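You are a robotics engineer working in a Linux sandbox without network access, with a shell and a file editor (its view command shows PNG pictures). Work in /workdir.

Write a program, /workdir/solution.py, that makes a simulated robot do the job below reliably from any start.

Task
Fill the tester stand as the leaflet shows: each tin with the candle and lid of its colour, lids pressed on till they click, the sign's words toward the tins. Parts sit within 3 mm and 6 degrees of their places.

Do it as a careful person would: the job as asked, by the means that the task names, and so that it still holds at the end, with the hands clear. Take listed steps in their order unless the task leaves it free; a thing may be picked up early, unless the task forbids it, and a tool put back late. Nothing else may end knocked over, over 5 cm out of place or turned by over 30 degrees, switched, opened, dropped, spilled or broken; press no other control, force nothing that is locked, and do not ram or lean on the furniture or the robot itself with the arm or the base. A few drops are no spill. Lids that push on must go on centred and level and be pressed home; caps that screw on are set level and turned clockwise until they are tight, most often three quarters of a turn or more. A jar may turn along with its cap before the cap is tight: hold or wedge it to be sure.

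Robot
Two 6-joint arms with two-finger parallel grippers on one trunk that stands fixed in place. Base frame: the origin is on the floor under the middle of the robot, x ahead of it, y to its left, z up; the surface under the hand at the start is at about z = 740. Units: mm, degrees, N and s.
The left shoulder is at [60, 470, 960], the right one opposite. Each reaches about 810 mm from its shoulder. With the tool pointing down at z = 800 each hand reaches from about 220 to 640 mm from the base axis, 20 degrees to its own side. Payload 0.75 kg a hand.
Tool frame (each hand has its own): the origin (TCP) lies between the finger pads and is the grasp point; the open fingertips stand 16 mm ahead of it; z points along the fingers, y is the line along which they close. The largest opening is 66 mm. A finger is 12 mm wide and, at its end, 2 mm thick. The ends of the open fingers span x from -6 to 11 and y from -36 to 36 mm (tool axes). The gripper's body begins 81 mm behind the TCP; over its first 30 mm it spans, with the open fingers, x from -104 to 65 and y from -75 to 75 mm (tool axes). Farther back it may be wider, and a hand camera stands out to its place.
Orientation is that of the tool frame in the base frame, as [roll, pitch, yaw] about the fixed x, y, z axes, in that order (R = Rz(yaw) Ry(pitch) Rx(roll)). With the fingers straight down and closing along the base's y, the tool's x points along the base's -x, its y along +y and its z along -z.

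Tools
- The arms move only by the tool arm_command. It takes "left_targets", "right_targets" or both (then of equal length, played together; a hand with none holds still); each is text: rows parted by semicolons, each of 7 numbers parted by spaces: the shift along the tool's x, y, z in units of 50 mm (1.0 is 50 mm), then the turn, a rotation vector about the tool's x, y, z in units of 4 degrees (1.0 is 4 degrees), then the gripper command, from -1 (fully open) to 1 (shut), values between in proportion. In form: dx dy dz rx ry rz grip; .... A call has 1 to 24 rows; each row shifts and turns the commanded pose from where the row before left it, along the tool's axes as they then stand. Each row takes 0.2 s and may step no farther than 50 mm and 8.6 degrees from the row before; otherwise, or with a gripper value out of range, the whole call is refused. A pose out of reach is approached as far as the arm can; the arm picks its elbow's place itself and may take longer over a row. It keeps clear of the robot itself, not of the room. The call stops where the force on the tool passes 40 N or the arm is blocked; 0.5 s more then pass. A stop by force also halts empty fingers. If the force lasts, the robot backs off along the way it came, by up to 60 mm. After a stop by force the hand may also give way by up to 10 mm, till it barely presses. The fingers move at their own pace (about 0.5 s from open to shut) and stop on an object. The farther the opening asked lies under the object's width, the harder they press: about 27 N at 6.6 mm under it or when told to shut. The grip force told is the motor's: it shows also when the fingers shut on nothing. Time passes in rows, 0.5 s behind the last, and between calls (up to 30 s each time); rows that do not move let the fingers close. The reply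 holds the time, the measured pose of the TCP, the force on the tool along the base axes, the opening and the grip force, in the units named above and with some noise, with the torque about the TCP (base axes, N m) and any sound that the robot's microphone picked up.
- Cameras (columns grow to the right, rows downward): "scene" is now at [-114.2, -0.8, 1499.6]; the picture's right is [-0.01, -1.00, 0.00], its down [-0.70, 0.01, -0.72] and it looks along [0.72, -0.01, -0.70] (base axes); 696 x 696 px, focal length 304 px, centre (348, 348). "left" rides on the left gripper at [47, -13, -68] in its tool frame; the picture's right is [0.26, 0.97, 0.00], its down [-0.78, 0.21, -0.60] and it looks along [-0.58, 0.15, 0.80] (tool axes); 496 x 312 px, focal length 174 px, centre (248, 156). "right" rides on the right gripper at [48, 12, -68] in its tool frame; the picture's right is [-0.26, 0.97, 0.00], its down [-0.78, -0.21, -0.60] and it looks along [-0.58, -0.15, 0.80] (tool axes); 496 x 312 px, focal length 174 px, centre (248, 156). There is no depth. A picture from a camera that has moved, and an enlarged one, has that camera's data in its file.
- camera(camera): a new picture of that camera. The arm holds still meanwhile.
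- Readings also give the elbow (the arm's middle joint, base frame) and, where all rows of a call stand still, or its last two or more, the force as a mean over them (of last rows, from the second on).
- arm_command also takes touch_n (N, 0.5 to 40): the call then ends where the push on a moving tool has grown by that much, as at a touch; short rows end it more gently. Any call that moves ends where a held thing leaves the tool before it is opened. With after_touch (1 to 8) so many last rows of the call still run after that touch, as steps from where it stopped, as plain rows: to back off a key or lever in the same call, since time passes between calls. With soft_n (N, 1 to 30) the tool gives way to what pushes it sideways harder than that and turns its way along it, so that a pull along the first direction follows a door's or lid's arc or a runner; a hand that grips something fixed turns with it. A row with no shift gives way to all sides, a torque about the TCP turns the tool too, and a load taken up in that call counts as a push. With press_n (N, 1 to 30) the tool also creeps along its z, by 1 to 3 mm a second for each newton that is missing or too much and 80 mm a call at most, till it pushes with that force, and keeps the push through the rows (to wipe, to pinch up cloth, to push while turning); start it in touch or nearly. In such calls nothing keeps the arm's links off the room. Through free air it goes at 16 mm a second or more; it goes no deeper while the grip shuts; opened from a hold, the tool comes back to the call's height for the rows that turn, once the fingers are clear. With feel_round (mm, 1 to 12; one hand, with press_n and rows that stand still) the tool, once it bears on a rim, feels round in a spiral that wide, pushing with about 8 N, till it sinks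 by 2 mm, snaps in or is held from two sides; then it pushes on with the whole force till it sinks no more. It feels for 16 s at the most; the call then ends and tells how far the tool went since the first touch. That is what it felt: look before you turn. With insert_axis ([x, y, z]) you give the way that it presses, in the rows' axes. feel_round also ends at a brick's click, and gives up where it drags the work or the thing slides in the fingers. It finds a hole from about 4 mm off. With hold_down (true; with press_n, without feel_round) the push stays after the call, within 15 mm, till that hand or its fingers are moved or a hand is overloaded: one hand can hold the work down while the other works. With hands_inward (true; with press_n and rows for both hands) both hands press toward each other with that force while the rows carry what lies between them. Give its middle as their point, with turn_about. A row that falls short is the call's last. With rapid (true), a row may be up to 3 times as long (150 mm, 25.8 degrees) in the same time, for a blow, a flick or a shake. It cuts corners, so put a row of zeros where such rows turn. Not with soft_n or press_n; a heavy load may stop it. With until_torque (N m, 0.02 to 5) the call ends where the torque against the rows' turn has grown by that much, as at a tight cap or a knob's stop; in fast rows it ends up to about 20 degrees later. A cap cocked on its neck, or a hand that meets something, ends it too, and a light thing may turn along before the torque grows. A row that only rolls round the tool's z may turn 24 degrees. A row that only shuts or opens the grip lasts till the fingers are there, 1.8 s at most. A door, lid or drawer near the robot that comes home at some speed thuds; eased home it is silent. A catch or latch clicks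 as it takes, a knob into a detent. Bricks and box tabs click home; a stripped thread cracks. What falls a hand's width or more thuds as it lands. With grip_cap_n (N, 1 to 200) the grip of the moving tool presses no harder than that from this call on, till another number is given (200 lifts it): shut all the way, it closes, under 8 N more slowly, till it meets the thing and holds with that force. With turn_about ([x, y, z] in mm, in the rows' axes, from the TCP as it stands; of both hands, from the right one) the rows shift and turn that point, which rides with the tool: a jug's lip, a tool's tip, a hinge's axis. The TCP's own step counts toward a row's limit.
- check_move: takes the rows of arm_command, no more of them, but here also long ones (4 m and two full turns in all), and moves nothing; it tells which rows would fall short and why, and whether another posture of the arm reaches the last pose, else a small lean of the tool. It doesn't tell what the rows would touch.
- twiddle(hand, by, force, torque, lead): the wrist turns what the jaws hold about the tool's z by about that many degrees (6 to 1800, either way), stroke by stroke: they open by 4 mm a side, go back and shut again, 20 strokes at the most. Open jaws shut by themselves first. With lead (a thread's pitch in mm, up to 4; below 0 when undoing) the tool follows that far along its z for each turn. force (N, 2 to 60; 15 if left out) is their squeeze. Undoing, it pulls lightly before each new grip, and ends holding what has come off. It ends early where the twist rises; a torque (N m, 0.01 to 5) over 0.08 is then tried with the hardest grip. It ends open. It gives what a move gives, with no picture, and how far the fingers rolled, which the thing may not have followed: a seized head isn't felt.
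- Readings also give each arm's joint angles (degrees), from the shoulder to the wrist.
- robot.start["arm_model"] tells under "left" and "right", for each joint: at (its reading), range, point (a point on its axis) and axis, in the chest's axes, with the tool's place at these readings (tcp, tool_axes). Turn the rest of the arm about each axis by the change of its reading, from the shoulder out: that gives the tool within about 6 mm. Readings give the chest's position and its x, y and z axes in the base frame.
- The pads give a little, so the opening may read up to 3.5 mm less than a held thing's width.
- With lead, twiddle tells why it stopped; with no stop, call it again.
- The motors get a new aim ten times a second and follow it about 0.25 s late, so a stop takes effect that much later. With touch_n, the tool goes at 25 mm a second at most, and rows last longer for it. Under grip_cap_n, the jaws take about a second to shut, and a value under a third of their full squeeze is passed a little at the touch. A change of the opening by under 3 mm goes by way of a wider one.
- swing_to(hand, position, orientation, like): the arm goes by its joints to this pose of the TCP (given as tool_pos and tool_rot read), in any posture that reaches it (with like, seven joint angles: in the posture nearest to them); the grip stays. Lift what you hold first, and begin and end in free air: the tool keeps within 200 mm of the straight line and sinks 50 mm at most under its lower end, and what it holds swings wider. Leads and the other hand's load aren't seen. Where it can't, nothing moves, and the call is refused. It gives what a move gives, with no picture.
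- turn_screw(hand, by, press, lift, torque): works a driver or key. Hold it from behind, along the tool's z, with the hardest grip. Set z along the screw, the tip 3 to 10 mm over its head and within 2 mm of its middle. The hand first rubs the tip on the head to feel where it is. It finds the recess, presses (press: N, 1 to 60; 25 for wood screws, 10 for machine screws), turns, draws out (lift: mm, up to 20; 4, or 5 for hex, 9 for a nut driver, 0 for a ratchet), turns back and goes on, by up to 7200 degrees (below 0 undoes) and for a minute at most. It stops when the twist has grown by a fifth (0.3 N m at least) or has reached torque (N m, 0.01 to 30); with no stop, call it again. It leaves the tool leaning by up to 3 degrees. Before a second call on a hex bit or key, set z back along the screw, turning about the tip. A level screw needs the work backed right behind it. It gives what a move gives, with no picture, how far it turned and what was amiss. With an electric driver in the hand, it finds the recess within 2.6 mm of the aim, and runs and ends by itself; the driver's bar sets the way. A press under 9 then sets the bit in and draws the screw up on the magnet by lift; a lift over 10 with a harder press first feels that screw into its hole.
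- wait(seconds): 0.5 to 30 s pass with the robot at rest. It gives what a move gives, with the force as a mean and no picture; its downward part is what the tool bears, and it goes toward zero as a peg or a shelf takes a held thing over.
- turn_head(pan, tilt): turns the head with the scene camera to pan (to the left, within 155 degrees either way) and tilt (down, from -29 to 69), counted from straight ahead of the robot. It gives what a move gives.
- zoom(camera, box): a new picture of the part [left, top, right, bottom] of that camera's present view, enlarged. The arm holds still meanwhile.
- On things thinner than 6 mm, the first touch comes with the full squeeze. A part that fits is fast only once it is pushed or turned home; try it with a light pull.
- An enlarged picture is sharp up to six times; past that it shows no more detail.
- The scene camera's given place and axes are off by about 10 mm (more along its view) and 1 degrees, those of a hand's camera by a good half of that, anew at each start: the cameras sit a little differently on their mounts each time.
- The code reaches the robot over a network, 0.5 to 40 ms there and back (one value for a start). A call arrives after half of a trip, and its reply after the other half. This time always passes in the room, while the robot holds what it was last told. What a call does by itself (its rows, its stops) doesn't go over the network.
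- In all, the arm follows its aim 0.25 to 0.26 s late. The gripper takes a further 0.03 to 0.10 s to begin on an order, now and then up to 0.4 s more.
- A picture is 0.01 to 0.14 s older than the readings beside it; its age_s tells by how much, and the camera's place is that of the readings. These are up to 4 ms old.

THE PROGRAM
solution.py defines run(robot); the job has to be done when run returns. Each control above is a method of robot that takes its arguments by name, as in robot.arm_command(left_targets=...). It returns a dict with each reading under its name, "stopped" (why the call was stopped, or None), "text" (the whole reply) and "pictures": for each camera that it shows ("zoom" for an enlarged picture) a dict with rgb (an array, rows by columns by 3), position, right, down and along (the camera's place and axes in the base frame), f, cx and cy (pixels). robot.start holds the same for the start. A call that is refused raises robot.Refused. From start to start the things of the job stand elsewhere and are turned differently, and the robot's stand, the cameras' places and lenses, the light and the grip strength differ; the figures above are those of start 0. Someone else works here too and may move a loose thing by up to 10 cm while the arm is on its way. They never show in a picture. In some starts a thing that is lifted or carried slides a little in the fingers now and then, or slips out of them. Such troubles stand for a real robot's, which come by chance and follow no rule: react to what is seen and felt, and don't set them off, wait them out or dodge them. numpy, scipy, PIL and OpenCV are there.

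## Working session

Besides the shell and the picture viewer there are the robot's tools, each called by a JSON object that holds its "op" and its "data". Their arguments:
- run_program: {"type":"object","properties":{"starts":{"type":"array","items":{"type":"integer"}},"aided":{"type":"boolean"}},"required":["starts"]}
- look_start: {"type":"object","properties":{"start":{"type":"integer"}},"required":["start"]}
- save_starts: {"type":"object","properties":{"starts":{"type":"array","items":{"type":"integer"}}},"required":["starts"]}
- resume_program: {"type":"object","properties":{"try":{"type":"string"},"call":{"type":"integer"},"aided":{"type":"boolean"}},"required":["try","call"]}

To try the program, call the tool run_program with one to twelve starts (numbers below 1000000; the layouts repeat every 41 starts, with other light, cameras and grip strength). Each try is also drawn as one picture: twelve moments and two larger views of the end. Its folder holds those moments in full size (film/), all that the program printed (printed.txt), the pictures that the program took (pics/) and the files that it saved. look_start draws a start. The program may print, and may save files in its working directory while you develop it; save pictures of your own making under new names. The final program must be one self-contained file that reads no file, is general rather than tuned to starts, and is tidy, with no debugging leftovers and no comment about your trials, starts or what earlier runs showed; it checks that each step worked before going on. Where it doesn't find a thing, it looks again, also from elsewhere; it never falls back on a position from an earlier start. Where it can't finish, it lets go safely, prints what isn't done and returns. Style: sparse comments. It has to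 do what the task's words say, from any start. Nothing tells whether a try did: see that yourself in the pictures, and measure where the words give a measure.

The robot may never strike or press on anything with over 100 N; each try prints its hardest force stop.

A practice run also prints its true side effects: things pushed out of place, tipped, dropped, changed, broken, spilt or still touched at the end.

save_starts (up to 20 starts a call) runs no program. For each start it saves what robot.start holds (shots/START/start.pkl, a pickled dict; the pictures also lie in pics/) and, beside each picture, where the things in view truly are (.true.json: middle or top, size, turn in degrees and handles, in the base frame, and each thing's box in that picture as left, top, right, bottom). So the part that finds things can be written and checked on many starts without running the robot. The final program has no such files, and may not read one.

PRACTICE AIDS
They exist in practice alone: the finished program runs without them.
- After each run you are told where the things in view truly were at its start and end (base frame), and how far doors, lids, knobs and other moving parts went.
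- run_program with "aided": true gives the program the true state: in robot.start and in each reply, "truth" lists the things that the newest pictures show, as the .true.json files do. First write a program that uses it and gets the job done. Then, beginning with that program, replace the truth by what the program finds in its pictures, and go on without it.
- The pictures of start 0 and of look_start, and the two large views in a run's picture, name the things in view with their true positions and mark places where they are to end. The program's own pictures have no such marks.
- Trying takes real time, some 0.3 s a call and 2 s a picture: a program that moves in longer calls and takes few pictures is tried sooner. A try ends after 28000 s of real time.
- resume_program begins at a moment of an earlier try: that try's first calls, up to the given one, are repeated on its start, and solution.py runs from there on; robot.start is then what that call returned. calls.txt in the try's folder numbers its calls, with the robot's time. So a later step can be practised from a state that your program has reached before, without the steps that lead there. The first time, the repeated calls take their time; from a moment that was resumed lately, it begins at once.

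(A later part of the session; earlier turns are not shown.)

```bash
cd /workdir; cat src/c_vision.py src/d_scene.py
```

```text
PURE_HUES = ((322, 369), (245, 322), (80, 175))
WARM_HUES = ((318, 376), (245, 374), (56, 175))  # light from the wood tints the parts' sides


def sample(image, u):
    u = np.asarray(u, np.float32)
    flat = u.reshape(-1, u.shape[-2], 2)
    parts = [cv2.remap(image, flat[k:k + 30000], None, cv2.INTER_LINEAR, borderMode=cv2.BORDER_REPLICATE)
             for k in range(0, len(flat), 30000)]
    return np.concatenate(parts).reshape(u.shape[:-1] + image.shape[2:])


class View:
    def __init__(self, picture):
        self.rgb = np.asarray(picture['rgb'], np.uint8)
        U, _, V = np.linalg.svd(np.array([picture['right'], picture['down'], picture['along']], float).T)
        self.T = pose(picture['position'], U @ V)
        self.f = picture['f']
        self.centre = np.array([picture['cx'], picture['cy']]) - 0.5
        self.size = np.array(self.rgb.shape[1::-1])
        self.image = cv2.GaussianBlur(self.rgb.astype(np.float32), (0, 0), 0.7)
        hue, sat, value = cv2.split(cv2.cvtColor(self.image, cv2.COLOR_RGB2HSV))
        tinted = (sat > 0.11) & (sat * value > 11)
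        self.pure = [tinted & ((hue - lo) % 360 < hi - lo) for lo, hi in PURE_HUES]
        self.pure[PINK] &= sat < 0.67
        dark = (value < 0.45 * np.median(value)) & ~self.pure[PURPLE] & ~self.pure[GREEN]
        masks = [tinted & ((hue - lo) % 360 < hi - lo) for lo, hi in WARM_HUES]
        masks += [(sat > 0.24) & (hue > 12) & (hue < 55) & (value > 30), (sat < 0.2) & (value > 50) & (value < 215),
                  (value < 95) & (sat * value < 28), dark, value >= 0]
        self.masks = [m.astype(np.float32) for m in masks]
        self.value, self.sat = value, sat

    def project(self, X):
        Y = apply(inv(self.T), X)
        return self.f * Y[..., :2] / np.maximum(Y[..., 2:], 1.0) + self.centre

    def rays(self, u):
        u = np.asarray(u, float)
        return unit(np.concatenate([(u - self.centre) / self.f, np.ones(u.shape[:-1] + (1,))], -1)) @ self.T[:3, :3].T

    def on_plane(self, u, z):
        ray = self.rays(u)
        return self.T[:3, 3] + ray * (z - self.T[2, 3]) / ray[..., 2:]

    def contains(self, u, border=3):
        return ((u > border) & (u < self.size - 1 - border)).all(-1)


class Edges:
    """The edge samples of some things that a view should show, about three pixels apart."""

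    def __init__(self, view, things, blockers):
        eye = view.T[:3, 3]
        parts = [np.vstack([np.empty((0, 13))] + t.edges(apply(inv(t.T), eye))) for t in things]
        for t, E in zip(things, parts):
            E[:, :9] = (E[:, :9].reshape(-1, 3) @ t.T[:3, :3].T).reshape(-1, 9)
            E[:, :3] += t.p
        E = np.vstack(parts)
        owner = np.repeat(np.arange(len(things)), [len(p) for p in parts])
        u = view.project(E[:, :3])
        step = view.project(E[:, :3] + 0.5 * E[:, 3:6]) - view.project(E[:, :3] - 0.5 * E[:, 3:6])
        depth = (E[:, :3] - eye) @ view.T[:3, 2]
        keep = np.diff(np.floor(np.cumsum(np.minimum(norm(step) / 3, 1))), prepend=0) > 0
        index = np.flatnonzero(keep & view.contains(u) & (depth > 15))
        for b in blockers:
            margin = -0.5 if b.kind == 'board' else 2.0 * norm(b.p - eye) / view.f
            margin = min(margin, 0.8) if b.kind == 'stand' or b.carrier else margin
            hidden = b.covers(eye, E[index, :3], margin)
            if b in things:
                hidden &= owner[index] != things.index(b)
            index = index[~hidden]
        E, depth = E[index], depth[index, None]
        self.view, self.X, self.u, self.owner = view, E[:, :3], u[index], owner[index]
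        self.material, self.outline, self.shade, self.weight = E[:, 9].astype(int), E[:, 10] > 0, E[:, 11], E[:, 12]
        self.tangent = unit(step[index])
        n = self.tangent[:, ::-1] * [-1, 1]
        inward = view.project(self.X + 0.3 * E[:, 6:9]) - self.u
        self.normal = n * np.where((inward * n).sum(1) > 0, -1, 1)[:, None]
        along = -(self.normal * (self.u - view.centre)).sum(1, keepdims=True)
        self.gradient = np.c_[view.f * self.normal, along] / depth @ view.T[:3, :3].T

    def masks_at(self, masks, u):
        out = np.zeros(u.shape[:-1], np.float32)
        for m in np.unique(self.material):
            out[self.material == m] = sample(masks[m], u[self.material == m])
        return out

    def candidates(self, reach):
        """Where along each outward normal the picture has edges, and how well these suit."""
        s = np.arange(-reach - 1, reach + 1.01, 0.5)
        u = self.u[:, None] + s[:, None] * self.normal[:, None]
        profile = sum(sample(self.view.image, u + k * self.tangent[:, None]) for k in (-1.2, 0, 1.2)) / 3
        change = profile[:, 2:] - profile[:, :-2]
        g = norm(change)
        a, b, c = g[:, :-2], g[:, 1:-1], g[:, 2:]
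        where = s[2:-2] + (0.25 * (a - c) / np.minimum(a - 2 * b + c, -1e-6)).clip(-0.5, 0.5)
        u, n = u[:, 2:-2], self.normal[:, None]
        inside = np.maximum(*(self.masks_at(self.view.masks, u - k * n) for k in (1.2, 2.2)))
        outside = self.masks_at(self.view.masks, u + 3 * n) * self.outline[:, None]
        quality = ((b >= a) & (b > c) & (b > 3.5)) * b / (b + 12) * (0.08 + 0.92 * inside) * (1 - 0.5 * outside)
        return where, quality * (self.shade[:, None] * change[:, 1:-1].sum(2) <= 0)


class Fit:
    """How well the edges of each thing were found, and how sure the poses are."""

    def __init__(self):
        self.share, self.count, self.sought, self.cov = {}, {}, {}, {}

    def found(self, thing, share=0.5, count=15):
        return self.share.get(thing, 0) >= share and self.count.get(thing, 0) >= count

    def merit(self, thing):
        sought = self.sought.get(thing, 0)
        return self.share.get(thing, 0) * sought / (sought + 4)

    def total(self):
        return sum(self.count.values())

    def overall(self):
        return self.total() / max(sum(self.sought.values()), 1)


def refine(view, things, blockers, free, reaches=(6, 3, 2), priors=None):
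    """Moves the view and things in `free` (a dict of covariances) till the edges match the picture."""
    bodies = list(free)
    priors = {b: (priors or {}).get(b, b.T) for b in bodies}
    information = np.zeros((6 * len(bodies),) * 2)
    for k, b in enumerate(bodies):
        information[6 * k:6 * k + 6, 6 * k:6 * k + 6] = np.linalg.inv(free[b])
    fit = Fit()
    for reach in reaches:
        E = Edges(view, things, blockers)
        if len(E.X) < 6:
            return Fit()
        where, quality = E.candidates(reach)
        J = np.hstack([np.c_[E.gradient, np.radians(np.cross(E.X - b.T[:3, 3], E.gradient))]
                       * (-1 if b is view else np.array([t.moves_with(b) for t in things])[E.owner, None])
                       for b in bodies])
        pull = information @ np.concatenate([offset(priors[b], b.T) for b in bodies])
        x, rows = np.zeros(J.shape[1]), np.arange(len(J))
        for scale in np.geomspace(0.6 * reach, max(0.2 * reach, 0.6), 5):
            match = quality / (1 + ((where - (J @ x)[:, None]) / scale) ** 2)
            best = match.argmax(1)
            d = where[rows, best]
            w = E.weight * match[rows, best] / (1 + ((d - J @ x) / (2 * scale)) ** 2) / scale ** 2
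            H = J.T @ (J * w[:, None]) + information
            x = np.linalg.solve(H, J.T @ (w * d) + pull)
        for k, b in enumerate(bodies):
            b.T = nudged(b.T, x[6 * k:6 * k + 6])
    good = (np.abs(d - J @ x) < 1.0) & (quality[rows, best] > 0.15)
    cov = np.linalg.inv(H)
    fit.cov = {b: cov[6 * k:6 * k + 6, 6 * k:6 * k + 6] for k, b in enumerate(bodies)}
    for k, t in enumerate(things):
        mine = E.owner == k
        fit.count[t], fit.sought[t] = int(good[mine].sum()), int(mine.sum())
        fit.share[t] = (E.weight * good)[mine].sum() / max(E.weight[mine].sum(), 1)
    fit.E, fit.good, fit.res = E, good, d - J @ x  #DBG
    return fit


def rough_poses(view, things, blockers, body, cov, tries=1500, keep=3):
    """Poses of the view or of a thing, drawn from cov, at which the outlines enclose the right colours."""
    E = Edges(view, things, blockers)
    if E.outline.sum() < 6:
        return []
    weight = E.outline / np.sqrt(np.bincount(E.owner, E.outline)[E.owner] + 20)
    index = np.flatnonzero(E.outline)
    index = index[::1 + len(index) // 300]
    X, normal, weight, E.material = E.X[index], E.normal[index, None], weight[index], E.material[index]
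    origin, sign = body.T[:3, 3], -1 if body is view else 1
    random = np.random.default_rng(0)
    root = np.linalg.cholesky(cov)

    def score(x, blur):
        masks = {m: cv2.GaussianBlur(view.masks[m], (0, 0), blur) for m in np.unique(E.material)}
        R = Rotation.from_rotvec(sign * x[:, 3:], degrees=True).as_matrix()
        u = view.project(np.einsum('kij,nj->nki', R, X - origin) + origin + sign * x[:, :3])
        contrast = E.masks_at(masks, u - 1.3 * blur * normal) - E.masks_at(masks, u + 1.3 * blur * normal)
        return weight @ contrast

    x = random.normal(size=(tries, 6)) @ root.T * random.uniform(0.3, 1.5, (tries, 1))
    for blur, scale, count in ((4, 0.3, 20), (2.5, 0.12, 10), (1.5, 0.05, keep)):
        best = x[np.argsort(-score(x, blur))[:count]]
        x = np.r_[best, np.repeat(best, 30, 0) + scale * random.normal(size=(30 * count, 6)) @ root.T]
    return [nudged(body.T, b) for b in best]


def search(view, things, blockers, free, reaches=(5, 3, 2)):
    """Like refine, for one body that may be far from where it is thought to be."""
    body, = free
    priors, results = {body: body.T}, []
    for body.T in [body.T] + rough_poses(view, things, blockers, body, free[body]):
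        fit = refine(view, things, blockers, free, reaches, priors)
        results.append((sum(fit.count[t] * fit.share[t] for t in fit.count), fit, body.T))
    _, fit, body.T = best_first(results)[0]
    return fit
def plan_view(view, mask, z, step):
    """A grid on the plane at height z, and the mask's values there."""
    x, y = np.meshgrid(np.arange(150, 1000, step), np.arange(-750, 750, step), indexing='ij')
    X = np.dstack([x, y, np.full(x.shape, z)])
    u = view.project(X)
    plan = sample(mask.astype(np.float32), u)
    plan[~view.contains(u)] = 0
    return X, plan


def correlate(image, kernel):
    return cv2.filter2D(image, -1, kernel.astype(np.float32), borderType=cv2.BORDER_CONSTANT)


def edge_field(image):
    """Edge directions as the cosine and sine of twice their angle, fading where there is no edge."""
    gx, gy = np.gradient(np.atleast_3d(image).astype(np.float32), axis=(0, 1))
    strength = (gx * gx + gy * gy).sum(2) + 100
    return [cv2.GaussianBlur(f.sum(2) / strength, (0, 0), 0.8) for f in (gx * gx - gy * gy, 2 * gx * gy)]


def blobs(mask, least):
    count, labels, stats, _ = cv2.connectedComponentsWithStats(mask.astype(np.uint8))
    return [np.argwhere(labels == k)[:, ::-1] for k in range(1, count) if stats[k, cv2.CC_STAT_AREA] >= least]


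def guess_board(view, step=8):
    X, plan = plan_view(view, view.masks[GREY] * (view.value > 80), BOARD_Z, step)
    grid = step * np.dstack(np.mgrid[-45:46, -45:46])
    found = []
    for yaw in range(-120, -59, 2):
        R = turn(yaw * EZ)
        outside = (np.abs(grid @ R[:2, :2]) - BOARD_HALF).max(-1)
        inner, outer = outside < 0, (outside > step) & (outside < 3 * step)
        score = correlate(plan, inner / inner.sum() - outer / outer.sum())
        found.append((score.max(), pose(X.reshape(-1, 3)[score.argmax()], R)))
    return Board(best_first(found)[0][1])


def find_board(view):
    """Finds the board and corrects the view's pose by it."""
    board, given = guess_board(view), view.T
    refine(view, [board], [], {board: spread([20, 20, 0.01], [0.01, 0.01, 3])}, (12, 8))
    fit = refine(view, [board], [], {view: spread([8, 8, 16], 1.0, view.T)}, (12, 8, 4, 2, 2))
    if not fit.found(board, 0.4):
        raise Setback('the kit board is not in sight')
    back = nudged(view.T, offset(given, view.T) * [1, 1, 0, 0, 0, 1]) @ inv(view.T)
    board.T, view.T = back @ board.T, back @ view.T
    return board


def stand_guesses(view, board, step=3):
    X, plan = plan_view(view, view.image, BOARD_Z + STAND_TOP - 1, step)
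    field = edge_field(plan)
    near = (np.abs(apply(inv(board.T), X)[..., :2]) < BOARD_HALF + 60).all(-1)
    grid = step * np.dstack(np.mgrid[-42:43, -42:43])
    found = []
    for yaw in range(0, 360, 4):
        R = turn(yaw * EZ)
        local = grid @ R[:2, :2]
        depth = np.min([(STAND_HALF - np.abs(local)).min(-1), (np.abs(local - [0, SLOT_Y]) - SLOT_HALF).max(-1)]
                       + [norm(local - p) - POCKET_RADIUS for p in POCKETS.values()], 0)
        score = near * sum(map(correlate, field, edge_field(30 * np.clip(depth / step, -1, 1))))
        found.append((score.max(), pose(X.reshape(-1, 3)[score.argmax()] - (STAND_TOP - 1) * EZ, R)))
    return [T for _, T in best_first(found)[:5]]


def find_stand(view, board, stand, load=(), blockers=()):
    """Sets the pose of the stand, which may already carry some parts."""
    things, before = [stand, *load], stand.T
    blockers = [*blockers, *things]
    guesses = stand_guesses(view, board)
    if load:
        guesses += rough_poses(view, things, things, stand, spread([50, 50, 0.1], [0.1, 0.1, 20]), 4000)
    results = []
    for stand.T in guesses:
        for reaches in ((8, 6, 4, 3), (5, 3, 2)):
            fit = refine(view, things, blockers, {stand: spread([6, 6, 0.5], [1, 1, 3])}, reaches)
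        results.append((fit.total() / (sum(fit.sought.values()) + 20), stand.T))
    share, stand.T = best_first(results)[0]
    note('find_stand', [round(r[0], 2) for r in results])  #DBG
    if share < 0.45:
        stand.T = before
        raise Setback('the stand is not in sight')
    if overhang(board, stand) < 15:
        stand.T = pose([*stand.p[:2], BOARD_Z], align(stand.axis, EZ) @ stand.T[:3, :3])


def find_leaflet(view, board):
    """The leaflet as a wall behind the board, if there is one."""
    X, pale = plan_view(view, (view.sat < 0.29) & (view.value > 150), TABLE_Z, 3)
    Y = apply(inv(board.T), X)
    pale = (pale > 0.5) & (Y[..., 1] > BOARD_HALF[1] + 5) & (Y[..., 1] < BOARD_HALF[1] + 280) & (abs(Y[..., 0]) < 420)
    patch = max(blobs(pale, 1500), key=len, default=None)
    if patch is None:
        return []
    hull = cv2.approxPolyDP(cv2.convexHull(X[patch[:, 1], patch[:, 0], :2].astype(np.float32)), 8, True)[:, 0]
    sides = [(a, b) for a, b in zip(hull, np.roll(hull, 1, 0)) if abs(a[1] - b[1]) > 200]
    if not sides:
        return []
    a, b = min(sides, key=lambda s: s[0][0] + s[1][0])
    yaw, half = -np.degrees(np.arctan((a[0] - b[0]) / (a[1] - b[1]))), norm(a - b) / 2
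    solid = box_solid([0, -half, 0], [200, half, 270])
    solid[3, :3] = turn(12 * EY) @ -EX
    return [Block(pose([*(a + b) / 2, TABLE_Z], turn(yaw * EZ)), solid)]


def past_edge(board, p):
    """How far a point lies outside the board, and which way that is."""
    local = apply(inv(board.T), p)[:2]
    beyond = np.abs(local) - BOARD_HALF
    way = np.sign(local) * (unit(beyond) if beyond.min() > 0 else beyond == beyond.max())
    return norm(beyond) if beyond.min() > 0 else beyond.max(), board.T[:3, :2] @ way


def overhang(board, stand):
    return max(past_edge(board, p)[0] for p in apply(stand.T, list(itertools.product(*zip(*stand.corners)))))


def resting_poses(part, board, others):
    """How the part may lie with its middle about where it is now, as poses with their covariances."""
    out, way = past_edge(board, part.middle)
    on_side = abs(part.axis[2]) < 0.5
    rise = (SIGN_HALF[1] if part.kind == 'sign' else part.radius) if on_side else part.height / 2
    rise += HOLDER_FLOOR * (part.kind == 'sign' and not on_side)
    R = align(part.axis, part.axis * ([1, 1, 0] if on_side else EZ)) @ part.T[:3, :3]
    spin = 15 if on_side or part.kind == 'sign' else 0.1
    ways = [(z, 0) for z, fits in ((BOARD_Z, out < 5), (TABLE_Z, out > part.radius - 6)) if fits]
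    if -8 < out < part.radius + 4:
        tilt = np.arcsin((BOARD_Z - TABLE_Z) / min(part.radius + out - 0.2 * rise, 2 * part.radius))
        ways.append((TABLE_Z + part.radius * np.sin(tilt), np.degrees(tilt)))
    ways += [(t.p[2] + t.height, 0) for t in others if t.height and t.distance(part.middle) < part.radius + 10]
    for z, tilt in ways:
        tipped = turn(tilt * np.cross(EZ, way))
        T = pose([*part.middle[:2], z + rise * tipped[2, 2]], tipped @ R) @ pose(-part.height / 2 * EZ)
        yield T, spread([4, 4, 0.7], [3, 3, spin]) if tilt else spread([4, 4, 0.005], [0.005, 0.005, spin])


def window(view, part, margin):
    """Pixels round the part, and points behind it on their rays."""
    distance = norm(part.middle - view.T[:3, 3])
    n = int((np.hypot(part.radius, part.height / 2) + margin) * view.f / distance * 1.15)
    u = np.dstack(np.mgrid[-n:n + 1, -n:n + 1][::-1]) + np.round(view.project(part.middle))
    return u, view.T[:3, 3] + view.rays(u).reshape(-1, 3) * (distance + 100)


def paint_mask(view, part):
    """Where the view has the part's colour; the sign's words count as black."""
    kernel = np.ones((int(3.3 * view.f / (view.T[2, 3] - TABLE_Z)) * 2 + 1,) * 2)
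    if part.kind == 'sign':
        return cv2.morphologyEx(view.masks[DARK], cv2.MORPH_CLOSE, kernel, iterations=2)
    pure = cv2.medianBlur(view.pure[part.material].astype(np.uint8), 3)
    return view.masks[part.material] * cv2.dilate(pure, kernel, iterations=2)


def likeness(view, part, mask, blockers):
    """The overlap, from 0 to 1, of the mask with what the part would show there."""
    u, X = window(view, part, 8)
    eye = view.T[:3, 3]
    near = part.hides(eye, X, 6.0)
    X, seen = X[near], sample(mask, u).ravel()[near] > 0.5
    drawn = part.painted(eye, X)
    shows = drawn | ~part.hides(eye, X)
    for b in blockers:
        shows &= ~b.hides(eye, X - (100 + part.radius) * unit(X - eye))
    return (drawn & seen & shows).sum() / max(((drawn | seen) & shows).sum(), 0.25 * drawn.sum(), 1)


def attitudes(part, board, fallen):
    if not fallen:
        return [board.T[:3, :3]]
    lying = [turn(yaw * EZ) @ turn(90 * EX) for yaw in range(0, 360 if part.kind == 'tin' else 180, 20)]
    return {'sign': lying, 'candle': lying, 'tin': lying + [turn(180 * EX)], 'lid': []}[part.kind]


def sightings(view, part, board, others, fallen=False):
    """Poses at which the view may show the part, with a merit from 0 to 1 for each."""
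    eye, before = view.T[:3, 3], part.T
    scale = view.f / norm(board.p - eye)
    mask = paint_mask(view, part)
    pixels = np.argwhere(mask > 0)[:, ::-1]
    X = view.on_plane(pixels, TABLE_Z)
    known = (np.abs(apply(inv(board.T), X)[:, :2]) > BOARD_HALF + 260).any(1)
    for t in others:
        known |= t.hides(eye, X - 45 * unit(X - eye)) if t.colour != part.colour or t.kind == 'block' else t.hides(eye, X, 1.0)
    mask[pixels[known, 1], pixels[known, 0]] = 0
    found = []
    for blob in blobs(mask, 120 * scale ** 2):
        if len(blob) > 12000 * scale ** 2:
            continue
        centre = view.on_plane(blob.mean(0), BOARD_Z + (12 if fallen else part.height / 2))
        guesses = []
        for R in attitudes(part, board, fallen):
            part.T = pose(centre, R) @ pose(-part.height / 2 * EZ)
            u, X = window(view, part, 6)
            drawn = part.painted(eye, X)
            kernel = 0.9 * drawn + 0.7 * part.hides(eye, X) - 0.6 * part.hides(eye, X, 4.0)
            kernel = kernel.reshape(u.shape[:2]) / max(drawn.sum(), 1)
            lo = np.maximum(blob.min(0) - len(u), 0)
            hi = blob.max(0) + len(u)
            score = correlate(mask[lo[1]:hi[1], lo[0]:hi[0]], kernel)
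            peaks = (score > 0.15) & (score == cv2.dilate(score, np.ones((len(u) // 2,) * 2)))
            for v in np.argwhere(peaks):
                pixel = v[::-1] + lo
                if norm(blob - pixel).min() < len(u) / 3:
                    guesses.append((score[tuple(v)], pixel, R))
        for _, pixel, R in best_first(guesses)[:2]:
            part.T = pose(view.on_plane(pixel, centre[2] - 3), R) @ pose(-part.height / 2 * EZ)
            for T, cov in list(resting_poses(part, board, others)):
                part.T = T
                part.T = shifted(T, view.on_plane(pixel, part.middle[2]) - part.middle)
                for reaches in ((5, 4), (3, 2)):
                    blockers = others + [holder_under(part)] * (part.kind == 'sign' and not fallen)
                    fit = refine(view, [part], blockers, {part: cov}, reaches)
                if fit.found(part, 0.3, 8):
                    rests = np.exp(-(angle(part.axis, T[:3, 2]) / 15) ** 2)
                    found.append((rests * fit.share[part] * likeness(view, part, mask, blockers), part.T))
    part.T = before
    return found
```

```bash
cd /workdir; cat src/e_kit.py src/f_arm.py
```

```text
class Kit:
    """What is known of the things on the table, and the scene camera that watches them."""

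    def __init__(self, robot):
        self.robot, self.misses = robot, []
        self.wide = View(robot.camera(camera='scene')['pictures']['scene'])
        view = self.zoom(guess_board(self.wide).p, 600)
        self.board, self.stand, self.holder = find_board(view), Stand(pose()), None
        self.fixtures = find_leaflet(view, self.board)
        find_stand(view, self.board, self.stand)
        self.rounds = {(k, c): Round(k, c, pose()) for k in SIZES for c in COLOURS}
        self.sign = Sign(pose())
        self.parts = [*self.rounds.values(), self.sign]
        for part in self.parts:
            part.state = LOST
        self.find_lost(view, [])
        things = self.landmarks()
        for reaches in ((4, 3), (3, 2, 2)):
            free = {t: self.play(t, 3.0) for t in things[1:]}
            refine(view, things, self.obstacles(), {view: spread([6, 6, 8], 0.6, view.T), **free}, reaches)
        self.wide.T = view.T

    def zoom(self, point, half):
        u = self.wide.project(point)
        n = int(min(half * self.wide.f / norm(point - self.wide.T[:3, 3]), self.wide.size.min() / 2))
        left, top = np.clip(u - n, 0, self.wide.size - 2 * n).astype(int).tolist()
        view = View(self.robot.zoom(camera='scene', box=[left, top, left + 2 * n, top + 2 * n])['pictures']['zoom'])
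        view.T = self.wide.T
        return view

    def having(self, *states):
        return [part for part in self.parts if part.state in states]

    def mark(self, part, state, T=None):
        T = part.T if T is None else T
        for load in self.load_of(part) if state == LOST else []:
            self.mark(load, LOST)
        part.state, part.carrier = state, self.base_of(part) if state == SEATED else None
        part.T = T

    def load_of(self, thing):
        return [part for part in self.having(SEATED) if part.carrier.moves_with(thing)]

    def landmarks(self):
        resting = [self.board, self.stand] + self.having(LOOSE)
        return resting + [part for thing in resting for part in self.load_of(thing)]

    def obstacles(self, but=()):
        return [t for t in self.landmarks() + self.fixtures if not any(map(t.moves_with, but))]

    def play(self, thing, shift):
        """How far a resting thing may be from its known pose."""
        spin = 0.1 if isinstance(thing, Round) and upright(thing.T) else shift * (1.0 if thing is self.sign else 0.4)
        if angle(thing.axis, EZ) > 0.5 or (thing is self.stand and overhang(self.board, thing) > 15):
            return spread([shift, shift, 0.8], [2.5, 2.5, spin])
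        return spread([shift, shift, 0.005], [0.005, 0.005, spin])

    def base_of(self, part):
        return self.stand if part.kind in ('tin', 'sign') else self.rounds['tin', part.colour]

    def place_of(self, part):
        """Where the part belongs, and how far above that it enters its base."""
        if part.kind == 'sign':
            return self.stand.T @ pose([0, SLOT_Y, SLOT_FLOOR]), STAND_TOP - SLOT_FLOOR
        if part.kind == 'tin':
            return self.stand.T @ pose([*POCKETS[part.colour], POCKET_FLOOR]), STAND_TOP - POCKET_FLOOR
        tin, z = self.base_of(part), SEAT_IN_TIN[part.kind]
        return tin.T @ pose(z * EZ), tin.height - z

    def above_seat(self, part):
        """How far the part still has to go down; infinitely far unless it has entered its place squarely."""
        place, entry = self.place_of(part)
        T = inv(place) @ part.T
        askew = norm(turn_vector(T)) if part is self.sign else angle(T[:3, 2], EZ)
        self.misfit = np.round([norm(T[:2, 3]), T[2, 3], askew], 1)  #DBG
        slack = 2.5 if part.kind == 'candle' else 1
        return T[2, 3] if T[2, 3] < entry - 4 * slack and norm(T[:2, 3]) < 3.5 * slack and askew < 6 * slack else np.inf

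    def ready_for(self, part):
        base = self.base_of(part)
        before = self.rounds['candle', part.colour] if part.kind == 'lid' else base
        return base is self.stand or before.state == SEATED

    def survey(self, screens):
        """Checks that things are still where they were, and finds those that are not."""
        view = self.zoom(self.board.p, 600)
        things, blockers = self.landmarks(), self.obstacles() + screens
        before = {t: t.T for t in things if not t.carrier}
        fit = refine(view, things, blockers, {t: self.play(t, 1.5) for t in before}, (3, 2, 2))
        note('survey', *[f'{t.name}:{fit.share[t]:.2f}/{fit.sought[t]}' + (f'({norm(t.p - before[t][:3, 3]):.1f})' if t in before else '') for t in things])  #DBG
        trace_picture(view, [fit], 's')  #DBG
        for thing, T in before.items():
            if thing is not self.board and norm(thing.p - T[:3, 3]) < 2.5:
                thing.T = T
        if fit.sought.get(self.stand, 0) > 30 and fit.share[self.stand] < 0.5:
            find_stand(view, self.board, self.stand, self.load_of(self.stand), screens)
        for part in things[2:]:
            if fit.sought.get(part, 0) > 12 and not (part.kind == 'candle' and part.carrier):
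                least = min(0.25 if part.carrier else 0.45, 0.7 * part.likeness - 0.05)
                part.likeness = likeness(view, part, paint_mask(view, part), [t for t in blockers[1:] if t is not part])
                if part.likeness < least:
                    note('gone', part.name, part.likeness)  #DBG
                    self.mark(part, LOST)
        note('   like', *[f'{t.likeness:.2f}' for t in things[2:]])  #DBG
        self.find_lost(view, screens)

    def find_lost(self, view, screens):
        for fallen in (False, True):
            others = self.obstacles([self.board, self.holder]) + screens
            found = [(merit, part, T) for part in self.having(LOST)
                     for merit, T in sightings(view, part, self.board, others, fallen)]
            for merit, part, T in best_first(found):
                middle = apply(T, part.height / 2 * EZ)
                taken = any(norm(middle - p.middle) < 25 for p in self.having(LOOSE) if p.colour == part.colour)
                doubts = sum(p is part and norm(middle - where) < 30 for p, where in self.misses)
                if part.state == LOST and merit > 0.3 + 0.15 * doubts and not taken:
                    self.mark(part, LOOSE, T)
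                    part.likeness = merit
                    part.merit = merit  #DBG
                    note('found', part.name, round(merit, 2), part.middle.round(), round(angle(part.axis, EZ)))  #DBG
                    if part is self.sign:
                        self.read_sign(view)

    def read_sign(self, view):
        """Settles which face of the sign has the words; upright, it stands in its holder."""
        sign = self.sign
        if sign.axis[2] > 0.9 and not self.holder:
            self.holder = holder_under(sign)
            self.fixtures.append(self.holder)
        face = [(x, 0, z) for x in range(-24, 25) for z in range(18, 66)]
        shade = sample(view.value, view.project(apply(sign.T, face)))
        words = (shade > np.percentile(shade, 25) + 25).mean()
        sign.words = words  #DBG
        if (words > 0.04) != (apply(inv(sign.T), view.T[:3, 3])[1] < 0):
            sign.T = sign.T @ pose(R=turn(180 * EZ))
UPPER_ARM = np.array([59.55, 0.0, 300.0])
FOREARM, WRIST = 300.0, 199.74
CHAIN = ((EZ, 0 * EX), (EY, UPPER_ARM), (EY, FOREARM * EX), (EX, 0 * EX), (EY, 0 * EX), (EX, WRIST * EX))
FLANGE = np.array([[0.0, 0, 1], [0, 1, 0], [-1, 0, 0]])
JOINT_RANGE = np.array([[-120, -40, -59, -150, 14, -165], [120, 67, 70, 150, 122, 165]])
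CUBE = lattice([-1] * 3, [1] * 3, 0.17)
ROW_SHIFT, ROW_TURN, MOST_ROWS = 50.0, 4.0, 24


def leaning(heading, lean):
    """The tool pointing down, its tip leaning out toward the heading."""
    return turn(heading * EZ) @ turn(-lean * EY) @ np.diag([-1.0, 1, -1])


def forward(joints):
    """The tool's pose from the shoulder, and its nudge per degree of each joint."""
    p, R, pivots, axes = np.zeros(3), np.eye(3), [], []
    for a, (axis, link) in zip(joints, CHAIN):
        pivots.append(p)
        axes.append(R @ axis)
        R = R @ turn(a * axis)
        p = p + R @ link
    return pose(p, R @ FLANGE), np.c_[np.radians(np.cross(axes, p - pivots)), axes].T


def inverse(T):
    x, y, z = T[:3, 3] - WRIST * T[:3, 2]
    upper, span, rise = norm(UPPER_ARM), norm([x, y, z]), np.arctan2(z, np.hypot(x, y))
    near, far = (np.arccos(min(1.0, (a * a + span * span - b * b) / (2 * a * span)))
                 for a, b in ((upper, FOREARM), (FOREARM, upper)))
    waist, shoulder, droop = np.degrees([np.arctan2(y, x), np.arccos(UPPER_ARM[0] / upper) - rise - near, far - rise])
    W = turn(-droop * EY) @ turn(-waist * EZ) @ T[:3, :3] @ FLANGE.T
    wrist = np.arctan2(W[1, 0], -W[2, 0]), np.arccos(np.clip(W[0, 0], -1, 1)), np.arctan2(W[0, 1], W[0, 2])
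    return np.array([waist, shoulder, droop - shoulder, *np.degrees(wrist)])


def between(A, B, shift, twist):
    """Poses on the straight way from A to B, in steps no longer than shift and twist."""
    x = offset(B, A)
    n = max(1, int(np.ceil(max(norm(x[:3]) / shift, norm(x[3:]) / twist))))
    return [nudged(A, x * (k + 1) / n) for k in range(n)]


class Arm:
    """Moves a tool to true poses, allowing for errors in the readings and for sticky joints."""

    def __init__(self, robot, side):
        self.robot, self.side = robot, side
        self.shoulder = np.add(robot.start['chest position'], robot.start['arm_model'][side]['point'][1])
        self.errors = np.zeros(15)  # of the joints, the shoulder's place and the tool's seat
        self.doubt = np.diag(np.square([1.5, 1, 1.3, 2.5, 2.5, 4, 12, 12, 3, 1, 1, 1, 0.4, 0.4, 0.4]))
        self.lags = np.array([[-0.12, -2.4, -0.8, -0.2, -0.25, -0.2], [0.12, -0.25, 0.05, 0.2, 0.2, 0.2]])
        self.band = self.lags.copy()
        self.opening, self.sounds, self.joints = FULL_GAP, '', None
        self.read(robot.start)
        self.command = self.joints

    def read(self, reply):
        mirror = 1 if self.side == 'right' else -1
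        joints = np.delete(reply[f'{self.side}_joint angles'], 2) * [mirror, 1, 1, mirror, 1, mirror] - 90 * np.eye(6)[2]
        T, J = forward(joints)
        joints += np.linalg.pinv(J[:3]) @ (reply[f'{self.side}_tool_pos'] - self.shoulder - T[:3, 3])
        if self.joints is not None:
            self.doubt[9:, 9:] += spread(0.3, 0.08) * min(norm(joints - self.joints) / 30, 1)
        self.joints, self.reply = joints, reply
        self.sounds += reply.get('heard') or ''
        self.gap = reply[f'{self.side}_finger_gap']
        self.force = np.array(reply.get(f'{self.side}_mean force', reply[f'{self.side}_ft_force']))

    def seat(self):
        return nudged(pose(), self.errors[9:])

    def pose_at(self, joints):
        return shifted(forward(joints + self.errors[:6])[0], self.shoulder + self.errors[6:9]) @ self.seat()

    def joints_for(self, T):
        return inverse(shifted(T @ inv(self.seat()), -self.shoulder - self.errors[6:9])) - self.errors[:6]

    @property
    def tool(self):
        return self.pose_at(self.joints)

    def sensitivity(self):
        T, J = forward(self.joints + self.errors[:6])
        return np.c_[J, np.eye(6, 3), np.kron(np.eye(2), T[:3, :3])]

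    def learn(self, T, cov):
        """Takes in that the tool was seen at T."""
        H = self.sensitivity()
        gain = self.doubt @ H.T @ np.linalg.inv(H @ self.doubt @ H.T + cov)
        before = self.errors
        for _ in range(2):
            self.errors = before + gain @ (offset(T, self.tool) + H @ (self.errors - before))
        self.doubt = self.doubt - gain @ H @ self.doubt
        self.errors[9:] = offset(self.seat() @ inv(self.tool) @ T, pose())

    def strain(self, T):
        """How awkward a pose is; infinite if it is out of reach."""
        joints = self.joints_for(T)
        room = np.minimum(joints - JOINT_RANGE[0], JOINT_RANGE[1] - joints)
        if room.min() < 0:
            return np.inf
        tight = np.maximum(1 - room / [10, 5, 25, 30, 20, 30], 0)
        return tight ** 2 @ [1, 1, 7, 1, 2, 1] + (joints[3] / 90) ** 2 + (joints[5] / 150) ** 2

    def heading(self, p):
        x, y, _ = p - self.shoulder
        return np.degrees(np.arctan2(y, x))

    def send(self, rows, **options):
        grip = 1 - 2 * self.opening / FULL_GAP
        text = '; '.join(' '.join(f'{v:.5f}' for v in (*x[:3] / ROW_SHIFT, *x[3:] / ROW_TURN, grip)) for x in rows)
        self.read(self.robot.arm_command(**{f'{self.side}_targets': text}, **options))
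        trace_call(self, rows)  #DBG

    def drive(self, commands):
        """Plays joint commands. If the robot stops short, it holds the pose that it has reached."""
        poses = [forward(self.command)[0]]
        for joints in commands:
            poses += between(poses[-1], forward(joints)[0], 48, 8.4)
        at, rows = poses[0], []
        was = self.command, self.joints  #DBG
        for T in poses[1:]:
            rows.append(offset(inv(at) @ T, pose()).round(1))
            at = at @ nudged(pose(), rows[-1])
        for k in range(0, len(rows), MOST_ROWS):
            self.send(rows[k:k + MOST_ROWS])
            if self.reply['stopped']:
                self.command = self.joints
                raise Setback(f'the {self.side} arm stopped: {self.reply["stopped"]}')
        self.command = inverse(at)
        keep('drive', self.side, *was, list(commands), self.command, self.joints, self.force, self.lags.copy(), sys._getframe(1).f_code.co_name, sys._getframe(2).f_code.co_name, bool(getattr(self, 'held', None)))  #DBG

    def follow(self, path):
        """Goes through true poses. Each joint is commanded ahead by the lag it last showed that way."""
        at, commands, way = self.joints, [self.command], np.full(6, -1)
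        for T in path:
            goal = self.joints_for(T)
            moves = np.abs(goal - at) > [0.02, 0.03, 0.03, 0.12, 0.08, 0.3]
            way, at = np.where(moves, goal > at, way), np.where(moves, goal, at)
            commands.append(np.where(moves, goal + self.lags[way, range(6)], commands[-1]))
        self.drive(commands[1:])
        lag = self.command - self.joints
        surprise = (way >= 0) * (lag - self.lags[way, range(6)])
        self.band = np.sort([*(self.lags + 0.5 * surprise), lag], 0)[::2]
        self.lags[way, range(6)] += 0.3 * surprise
        trace_follow(self, path[-1], way)  #DBG

    def line(self, T, step=20.0):
        self.follow(between(self.tool, T, step, 6))

    def creep(self, point, goal, free=True):
        """Brings a point of the tool to a goal nearby. A command that only shifts is followed most finely,
        and a joint stays put while its lag is within its band."""
        J, before = self.sensitivity()[:, :6], self.joints
        wrist = -np.linalg.solve(J[3:, 3:], J[3:, :3])
        effect = J[:3].T + np.cross(np.radians(J[3:].T), self.tool[:3, :3] @ point)
        wanted, best = goal - apply(self.tool, point), np.zeros(3)
        for size in (2.4, 0.5, 0.1):
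            steps = best + size * CUBE
            lag = self.command - self.joints + np.c_[steps, steps @ wrist.T]
            turns = lag - lag.clip(*self.band)
            cost = (turns @ effect - wanted) ** 2 @ [1, 1, 0.4] + 0.2 * (turns[:, 2] != 0) + 0.1 * norm(steps) ** 2
            best = steps[cost.argmin()]
        A = forward(self.command)[0]
        B = shifted(A, apply(forward(self.command + [*best, 0, 0, 0])[0], -WRIST * EZ) - apply(A, -WRIST * EZ))
        self.drive([inverse(T) for T in between(A, B, 5, 6)])
        if free:
            lag, turned = self.command - self.joints, self.joints - before
            self.band += 0.5 * (lag - self.band) * [turned < -0.08, turned > 0.08]
            self.band = np.sort([*self.band, lag], 0)[::2]
        trace_follow(self, self.tool, [-1] * 6)  #DBG

    def feel_in(self, way):
        """Lets the robot feel round for an opening and push on into it."""
        axis = way @ forward(self.command)[0][:3, :3]
        self.send([np.zeros(6)] * 2, press_n=4, feel_round=3, insert_axis=axis.tolist())
        self.command = self.joints

    def grip(self, opening):
        self.opening = min(opening, FULL_GAP)
        self.send([np.zeros(6)] * 3)

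    def swing(self, T):
        """Goes to a pose as read, which also makes the command known."""
        orientation = Rotation.from_matrix(T[:3, :3]).as_euler('xyz', degrees=True)
        self.read(self.robot.swing_to(hand=self.side, position=T[:3, 3].tolist(), orientation=orientation.tolist()))
        self.command = inverse(shifted(T, -self.shoulder))
```

```bash
cd /workdir; cat src/g_hand.py src/h_plan.py
```

```text
HAND_BODY = np.vstack([lattice(lo, hi, 30) for lo, hi in (([-24, -72, -111], [35, 72, -45]),
                                                          ([35, -40, -111], [65, 40, -68]),
                                                          ([-104, -25, -124], [-58, 25, -85]))])


def hand_points(gap):
    """Points on the hand, and the room that each should keep."""
    fingers = np.vstack([finger_section(back, gap, side) for back in (0, 6, 12, 20, 30, 45) for side in (-1, 1)])
    return np.r_[fingers, HAND_BODY], np.r_[np.zeros(len(fingers)), np.full(len(HAND_BODY), 5.0)]


def part_points(part):
    if part.kind == 'sign':
        return lattice(*Sign.corners, 20)
    return np.vstack([part.radius * spokes(12) + z * EZ for z in (0, part.height)])


def width_across(part, grasp):
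    """The part's width between the fingers."""
    return 2 * np.abs(grasp[:2, 1]) @ SIGN_HALF if part.kind == 'sign' else 2 * part.radius


def clearance(X, margin, obstacles):
    return (np.min([X[..., 2] - TABLE_Z] + [t.distance(X) for t in obstacles], 0) - margin).min()


class Hand(Arm):
    """An arm with its gripper and camera."""

    def __init__(self, robot, side):
        super().__init__(robot, side)
        self.kit = self.held = self.held_width = self.in_hand = None
        view = View(robot.start['pictures'][side])
        self.mount = inv(self.tool) @ view.T
        self.home = pose([300, np.sign(self.shoulder[1]) * 600, 1000], leaning(0, 0))

    def picture(self):
        return View(self.robot.camera(camera=self.side)['pictures'][self.side])

    def screens(self):
        """Blocks that cover the hand and the forearm."""
        tool = self.tool
        wrist, elbow = apply(tool, -WRIST * EZ), np.array(self.reply[f'{self.side}_elbow'])
        return [Block(tool, box_solid([-108, -80, -230], [70, 80, -40])),
                Block(tool, box_solid([-30, -62, -45], [35, 62, 18 + (self.held.height if self.held else 0)])),
                Block(pose(elbow, align(EZ, wrist - elbow)), box_solid([-50, -50, -60], [50, 50, 340]))]

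    def calibrate(self):
        """Finds how the camera sits from the fingers, and the arm's errors from looks at the board."""
        heading = self.heading(self.kit.board.p)
        out = turn(heading * EZ) @ EX
        nominal, mounts, shots = self.mount, [], []
        for reach, z, twist, lean in ((330, 940, 0, -5), (400, 900, 35, 5), (430, 900, -35, 15)):
            self.line(pose([*(self.shoulder + reach * out)[:2], z], leaning(heading + twist, lean)), 40)
            view = self.picture()
            view.T, fingers = nominal, Fingers(self.gap)
            fit = search(view, [fingers], [], {view: spread([4, 4, 7], 0.5, nominal)})
            note('mount', offset(view.T, nominal), fit.share)  #DBG
            mounts.append((fit.share.get(fingers, 0), view.T))
            self.mount = best_first(mounts)[0][1]
            self.locate(view)

    def blockers(self, tool):
        load = [Block(tool @ self.in_hand, self.held.solid)] if self.held else []
        return self.kit.obstacles() + finger_blocks(tool, self.gap) + load

    def locate(self, view, target=None):
        """Finds the tool's true pose from the picture, and the target's."""
        kit = self.kit
        view.T = self.tool @ self.mount
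        things = kit.landmarks()
        before = {t: t.T for t in things[1:] if not t.carrier}
        H = self.sensitivity()
        cov = H @ self.doubt @ H.T + spread(0.7, 0.2)
        if np.trace(cov[3:, 3:]) > 1:
            search(view, things, self.blockers(self.tool), {view: cov})
        free = {view: cov, **{t: kit.play(t, 3.0 if t is target else 1.0) for t in before}}
        fit = refine(view, things, self.blockers(view.T @ inv(self.mount)), free, (6, 4, 2, 2))
        seen, good = view.T @ inv(self.mount), fit.total() > 40 and fit.overall() > 0.35
        note('  look', self.side[0], offset(seen, self.tool).round(1), fit.total(), round(fit.overall(), 2), *([target.name, offset(target.T, before[target]).round(1), fit.count.get(target), round(fit.share.get(target, 0), 2)] if target else []))  #DBG
        trace_picture(view, [fit, getattr(view, 'held_fit', None)], self.side[0])  #DBG
        for thing, T in before.items():
            if not (thing is target and good and fit.found(thing)):
                thing.T = T
        if good:
            self.learn(seen, 4 * fit.cov[view] + spread(0.2, 0.06))
        view.T = self.tool @ self.mount
        return fit if good else Fit()

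    def see_held(self, view):
        """Finds how the held part sits in the fingers; a poor fit is no reason to think that it has slid."""
        part, world, fingers = self.held, self.held.T, finger_blocks(pose(), self.gap)
        view.T, part.T = self.mount, self.in_hand
        results = [(refine(view, [part], fingers, {part: spread(0.001, 0.001)}, (2,)).merit(part), self.in_hand)]
        for scale, method in ((0.2, refine), (1, refine), (3, search)):
            if method is refine or best_first(results)[0][0] < 0.7:
                part.T, free = self.in_hand, {part: spread([3 * scale, 0.5, 3 * scale], [scale, 5 * scale, 0.7])}
                merit = method(view, [part], fingers, free, (8, 5, 3, 2)).merit(part)
                results.append((merit - 0.05 * scale + (0.06 if merit > 0.75 else -0.1), part.T))
        merit, T = best_first(results)[0]
        note('  held', offset(T, self.in_hand).round(1), [round(r[0], 2) for r in results])  #DBG
        part.T = T; view.held_fit = refine(view, [part], fingers, {part: spread(0.001, 0.001)}, (2,))  #DBG
        keep('held', view.rgb, view.T, view.f, view.centre, part.kind, part.colour, self.in_hand, T, self.tool, self.gap, self.kit.stand.T)  #DBG
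        part.T = world
        if merit < 0.25:
            raise Setback(f'the {part.name} is not in sight between the fingers')
        self.in_hand = T

    def look(self, target=None):
        view = self.picture()
        if self.held:
            self.check_grip()
            self.see_held(view)
        return view, self.locate(view, target)

    def inspect(self, view, part, guesses):
        """Sets the part to the best fit from some poses with their covariances; the first ones are preferred."""
        before, blockers, results = part.T, self.blockers(self.tool), []
        for part.T, cov in guesses:
            merit = refine(view, [part], blockers, {part: cov}, (8, 5, 3, 2)).merit(part)
            results.append((min(merit, 0.85) - 0.05 * bool(results), part.T))
        if best_first(results)[0][0] < 0.6:
            part.T = before
            fit = search(view, [part], blockers, {part: spread(10, 10)}, (8, 5, 3, 2))
            results.append((fit.merit(part) - 0.15, part.T))
        merit, T = best_first(results)[0]
        note('  inspect', part.name, offset(T, before).round(1), [round(r[0], 2) for r in results], 'z', T[2, 3].round(1), 'tilt', angle(T[:3, 2], EZ).round(1))  #DBG
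        keep('inspect', view.rgb, view.T, view.f, view.centre, part.kind, part.colour, part.state, T, self.tool, self.gap, self.kit.stand.T)  #DBG
        part.T = T if merit > 0.4 else before
        return merit > 0.4

    def grips(self):
        return self.gap > max(0.6 * self.held_width - 3, 1.0)

    def check_grip(self):
        if not self.grips():
            raise Setback(f'the {self.held.name} is not in the fingers')

    def outline(self):
        X, margin = hand_points(self.gap)
        if not self.held:
            return X, margin
        load = apply(self.in_hand, part_points(self.held))
        return np.r_[X, load], np.r_[margin, np.zeros(len(load))]

    def glide(self, A, B):
        """A straight way for the tool along which the joints turn evenly."""
        a, b = self.joints_for(A), self.joints_for(B)
        n = int(max(norm(A[:3, 3] - B[:3, 3]) / 30, np.abs(b - a).max() / 5)) + 2
        shares = 0.5 - 0.5 * np.cos(np.linspace(0, np.pi, n + 1))
        return [pose(A[:3, 3] + s * (B - A)[:3, 3], self.pose_at(a + s * (b - a))) for s in shares]

    def travel(self, T):
        """Goes up, across and down to T, as low as the things on the way allow."""
        start, (X, margin) = self.tool, self.outline()
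        routes = []
        for z in np.arange(min(start[2, 3], T[2, 3]), 1040, 12):
            A, B = (shifted(P, max(z - P[2, 3], least) * EZ) for P, least in ((start, 0), (T, 15)))
            across = self.glide(A, B)
            swept = np.array([apply(P, X) for P in across])
            room = min(clearance(swept, margin, self.kit.obstacles()), swept[..., 2].min() - BOARD_Z - 33)
            routes.append((min(room, 18) - 0.02 * z, between(start, A, 15, 6)[:-1] + across + between(B, T, 12, 6)))
            if room > 18:
                break
        self.follow(best_first(routes)[0][1])

    def over(self, p):
        """An easy pose with the fingertips at p, and its strain."""
        poses = [(lean, pose(p, leaning(self.heading(p), lean)) @ pose(-PINCH)) for lean in range(0, 60, 5)]
        return min(((self.strain(T) + ((lean - 10) / 22) ** 2, T) for lean, T in poses), key=lambda o: o[0])

    def miss(self, aim, point):
        """How far a point of the tool lies beside aim's z axis, and how high on it."""
        x, y, height = apply(inv(aim) @ self.tool, point)
        self.rt = (apply(self.tool, point) - apply(aim, height * EZ)) @ turn(self.joints[0] * EZ)  #DBG
        return np.hypot(x, y), height

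    def line_up(self, aim, point, height, tolerance, step=4.0):
        """Comes down aim's z axis to that height, and tells whether the point is on the axis."""
        for _ in range(9):
            aside, now = self.miss(aim, point)
            note('     line_up r %.1f t %.1f h %.1f' % (*self.rt[:2], now - height))  #DBG
            if now < height + 1.2 and aside < tolerance:
                return True
            self.creep(point, apply(aim, max(min(height, now), now - step) * EZ))
        return False

    def lower(self, aim, point, floor, push):
        """Goes down aim's z axis to the floor, a click or about that many newtons. Returns the height."""
        asked = height = self.miss(aim, point)[1]
        idle = self.force
        while height > floor + 0.7 and 'snap' not in self.sounds:
            asked = min(asked, height) - np.clip(height - floor, 1.5, 3.5)
            self.creep(point, apply(aim, asked * EZ), free=False)
            height = self.miss(aim, point)[1]
            note('     lower r %.1f t %.1f h %.1f asked %.1f F %.1f' % (*self.rt[:2], height, asked, (self.force - idle) @ aim[:3, 2]))  #DBG
            if height - asked + (self.force - idle) @ aim[:3, 2] > 2 * push:
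                break
        if height > asked + 2:
            self.creep(point, apply(self.tool, point), free=False)
        return height
GRIP_DEPTH = {'tin': 14.0, 'candle': 10.0, 'lid': 7.5, 'sign': 17.0}
LEANS = (0, 10, 17, 24, 30, 35, 40, 45, 50, 55, 60, 65)
CANDLE_DROP = 22.0


def grasp_on(part, heading, lean):
    """The tool's pose in the part's frame. The sign's faces are pinched on the side that the hand comes from."""
    aside = -lean / 4 * np.cos(np.radians(heading)) * (part.kind == 'sign')
    return pose([aside, 0, part.height - GRIP_DEPTH[part.kind]], leaning(heading, lean)) @ pose(-PINCH)


class Planner:
    """Chooses the hand and its poses for taking a part to a place."""

    def __init__(self, kit, hands, part):
        self.kit, self.hands, self.part = kit, hands, part
        self.obstacles = kit.obstacles([part])

    def spins(self, hand, T, grasp):
        """The grasps that are as good as this one, since the part is round."""
        if self.part.kind == 'sign':
            return [grasp]
        x, y, _ = np.cross(EZ, T[:3, 3] - hand.shoulder if upright(T) else T[:3, 2]) @ T[:3, :3]
        square = np.degrees(np.arctan2(y, x) - np.arctan2(grasp[1, 1], grasp[0, 1]))
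        return [pose(R=turn((square + a) * EZ)) @ grasp for a in range(0, 360, 12 if upright(T) else 180)]

    def crowding(self, T, grasp, extra):
        X, margin = hand_points(min(width_across(self.part, grasp) + extra, FULL_GAP))
        X = apply(T @ grasp, X)
        room = clearance(np.array([X + 3 * way_up(T), X + 25 * way_up(T)]), margin, self.obstacles)
        return 3 * max(1 - room / 6, 0) ** 2 if room > 0.5 else np.inf

    def best_spin(self, hand, T, grasp, extra):
        options = [(max(hand.strain(shifted(T @ g, h * way_up(T))) for h in (0, 35)), g)
                   for g in self.spins(hand, T, grasp)]
        best = np.inf, grasp
        for strain, g in sorted(options, key=lambda o: o[0]):
            if strain < best[0]:
                best = min(best, (strain + self.crowding(T, g, extra), g), key=lambda o: o[0])
        return best

    def holds(self, T):
        """The ways to hold the part at T, or as it is held now: cost, hand and grasp."""
        if T is None:
            return [(0, hand, inv(hand.in_hand)) for hand in self.hands if hand.held]
        sign = self.part.kind == 'sign'
        senses = (1, -1) if sign or not upright(T) else (1,)
        ways = []
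        for hand, lean, sense, heading in itertools.product(self.hands, LEANS, senses, range(0, 360, 90 if sign else 360)):
            cost, grasp = self.best_spin(hand, T, grasp_on(self.part, heading, sense * lean), 20)
            if cost < np.inf:
                ways.append((cost + ((lean - 12) / 22) ** 2 + (sense < 0) * lean / 20 + (heading % 180 > 0) * 2, hand, grasp))
        return ways

    def carry(self, holds, T):
        """The best of these holds for going to T: its cost, the hand, and the grasp as it is at either end."""
        ways = [(np.inf, None, None, None)]
        for cost, hand, take in holds:
            more, put = self.best_spin(hand, T, take, 6)
            ways.append((cost + more, hand, take, put))
        return min(ways, key=lambda w: w[0])

    def free_spots(self):
        """Poses at which the part can be set down, and what each costs; both hands reach the first ones best."""
        kit, sign = self.kit, self.part.kind == 'sign'
        X = apply(kit.board.T, lattice([*(40 - BOARD_HALF), 0], [*(BOARD_HALF - 40), 0], 12)[::2])
        room = np.min([t.distance(X + 6 * EZ) for t in self.obstacles[1:]], 0) - (45 if sign else self.part.radius)
        far = np.max([norm(X - hand.shoulder) for hand in self.hands], 0)
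        spots = []
        for k in np.argsort(far - 2 * np.minimum(room, 40)):
            if room[k] > 12 and all(norm(X[k] - p) > 40 for p in spots):
                spots.append(X[k])
        if not sign:
            return [(3, pose(p)) for p in spots[:4]]
        flat = [pose(p + SIGN_HALF[1] * EZ, turn(yaw * EZ) @ turn(tip * EX)) @ pose(-SIGN_HEIGHT / 2 * EZ)
                for p in spots[:4] for yaw in range(0, 360, 45) for tip in (90, -90)]
        return [(5, kit.holder.T @ pose(R=turn(a * EZ))) for a in (0, 180) if kit.holder] + [(9, T) for T in flat]

    def way_down(self):
        """Returns the grasp and the spot for setting the held part down."""
        ways = [(*self.carry(self.holds(None), spot), spot) for _, spot in self.free_spots()]
        cost, _, _, grasp, spot = min(ways, key=lambda w: w[0], default=[np.inf] * 5)
        if cost == np.inf:
            raise Setback(f'there is nowhere to set the {self.part.name} down')
        return grasp, spot

    def first_leg(self):
        """Returns the hand, the grasps, and a spot to set the part down at if it can't go straight to its place."""
        part = self.part
        goal = self.kit.place_of(part)[0] @ pose((part.kind == 'candle') * CANDLE_DROP * EZ)
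        holds = self.holds(None if part.state == HELD else part.T)
        least, *best = *self.carry(holds, goal), None
        for extra, spot in self.free_spots():
            cost, *way = self.carry(holds, spot) if extra + 1 < least else (np.inf,)
            if cost + extra < least:
                cost += extra + self.carry(self.holds(spot), goal)[0]
                if cost < least:
                    least, best = cost, [*way, spot]
        self.total = least  #DBG
        if least == np.inf:
            raise Setback(f'no hand can take the {part.name} to its place')
        return best
```

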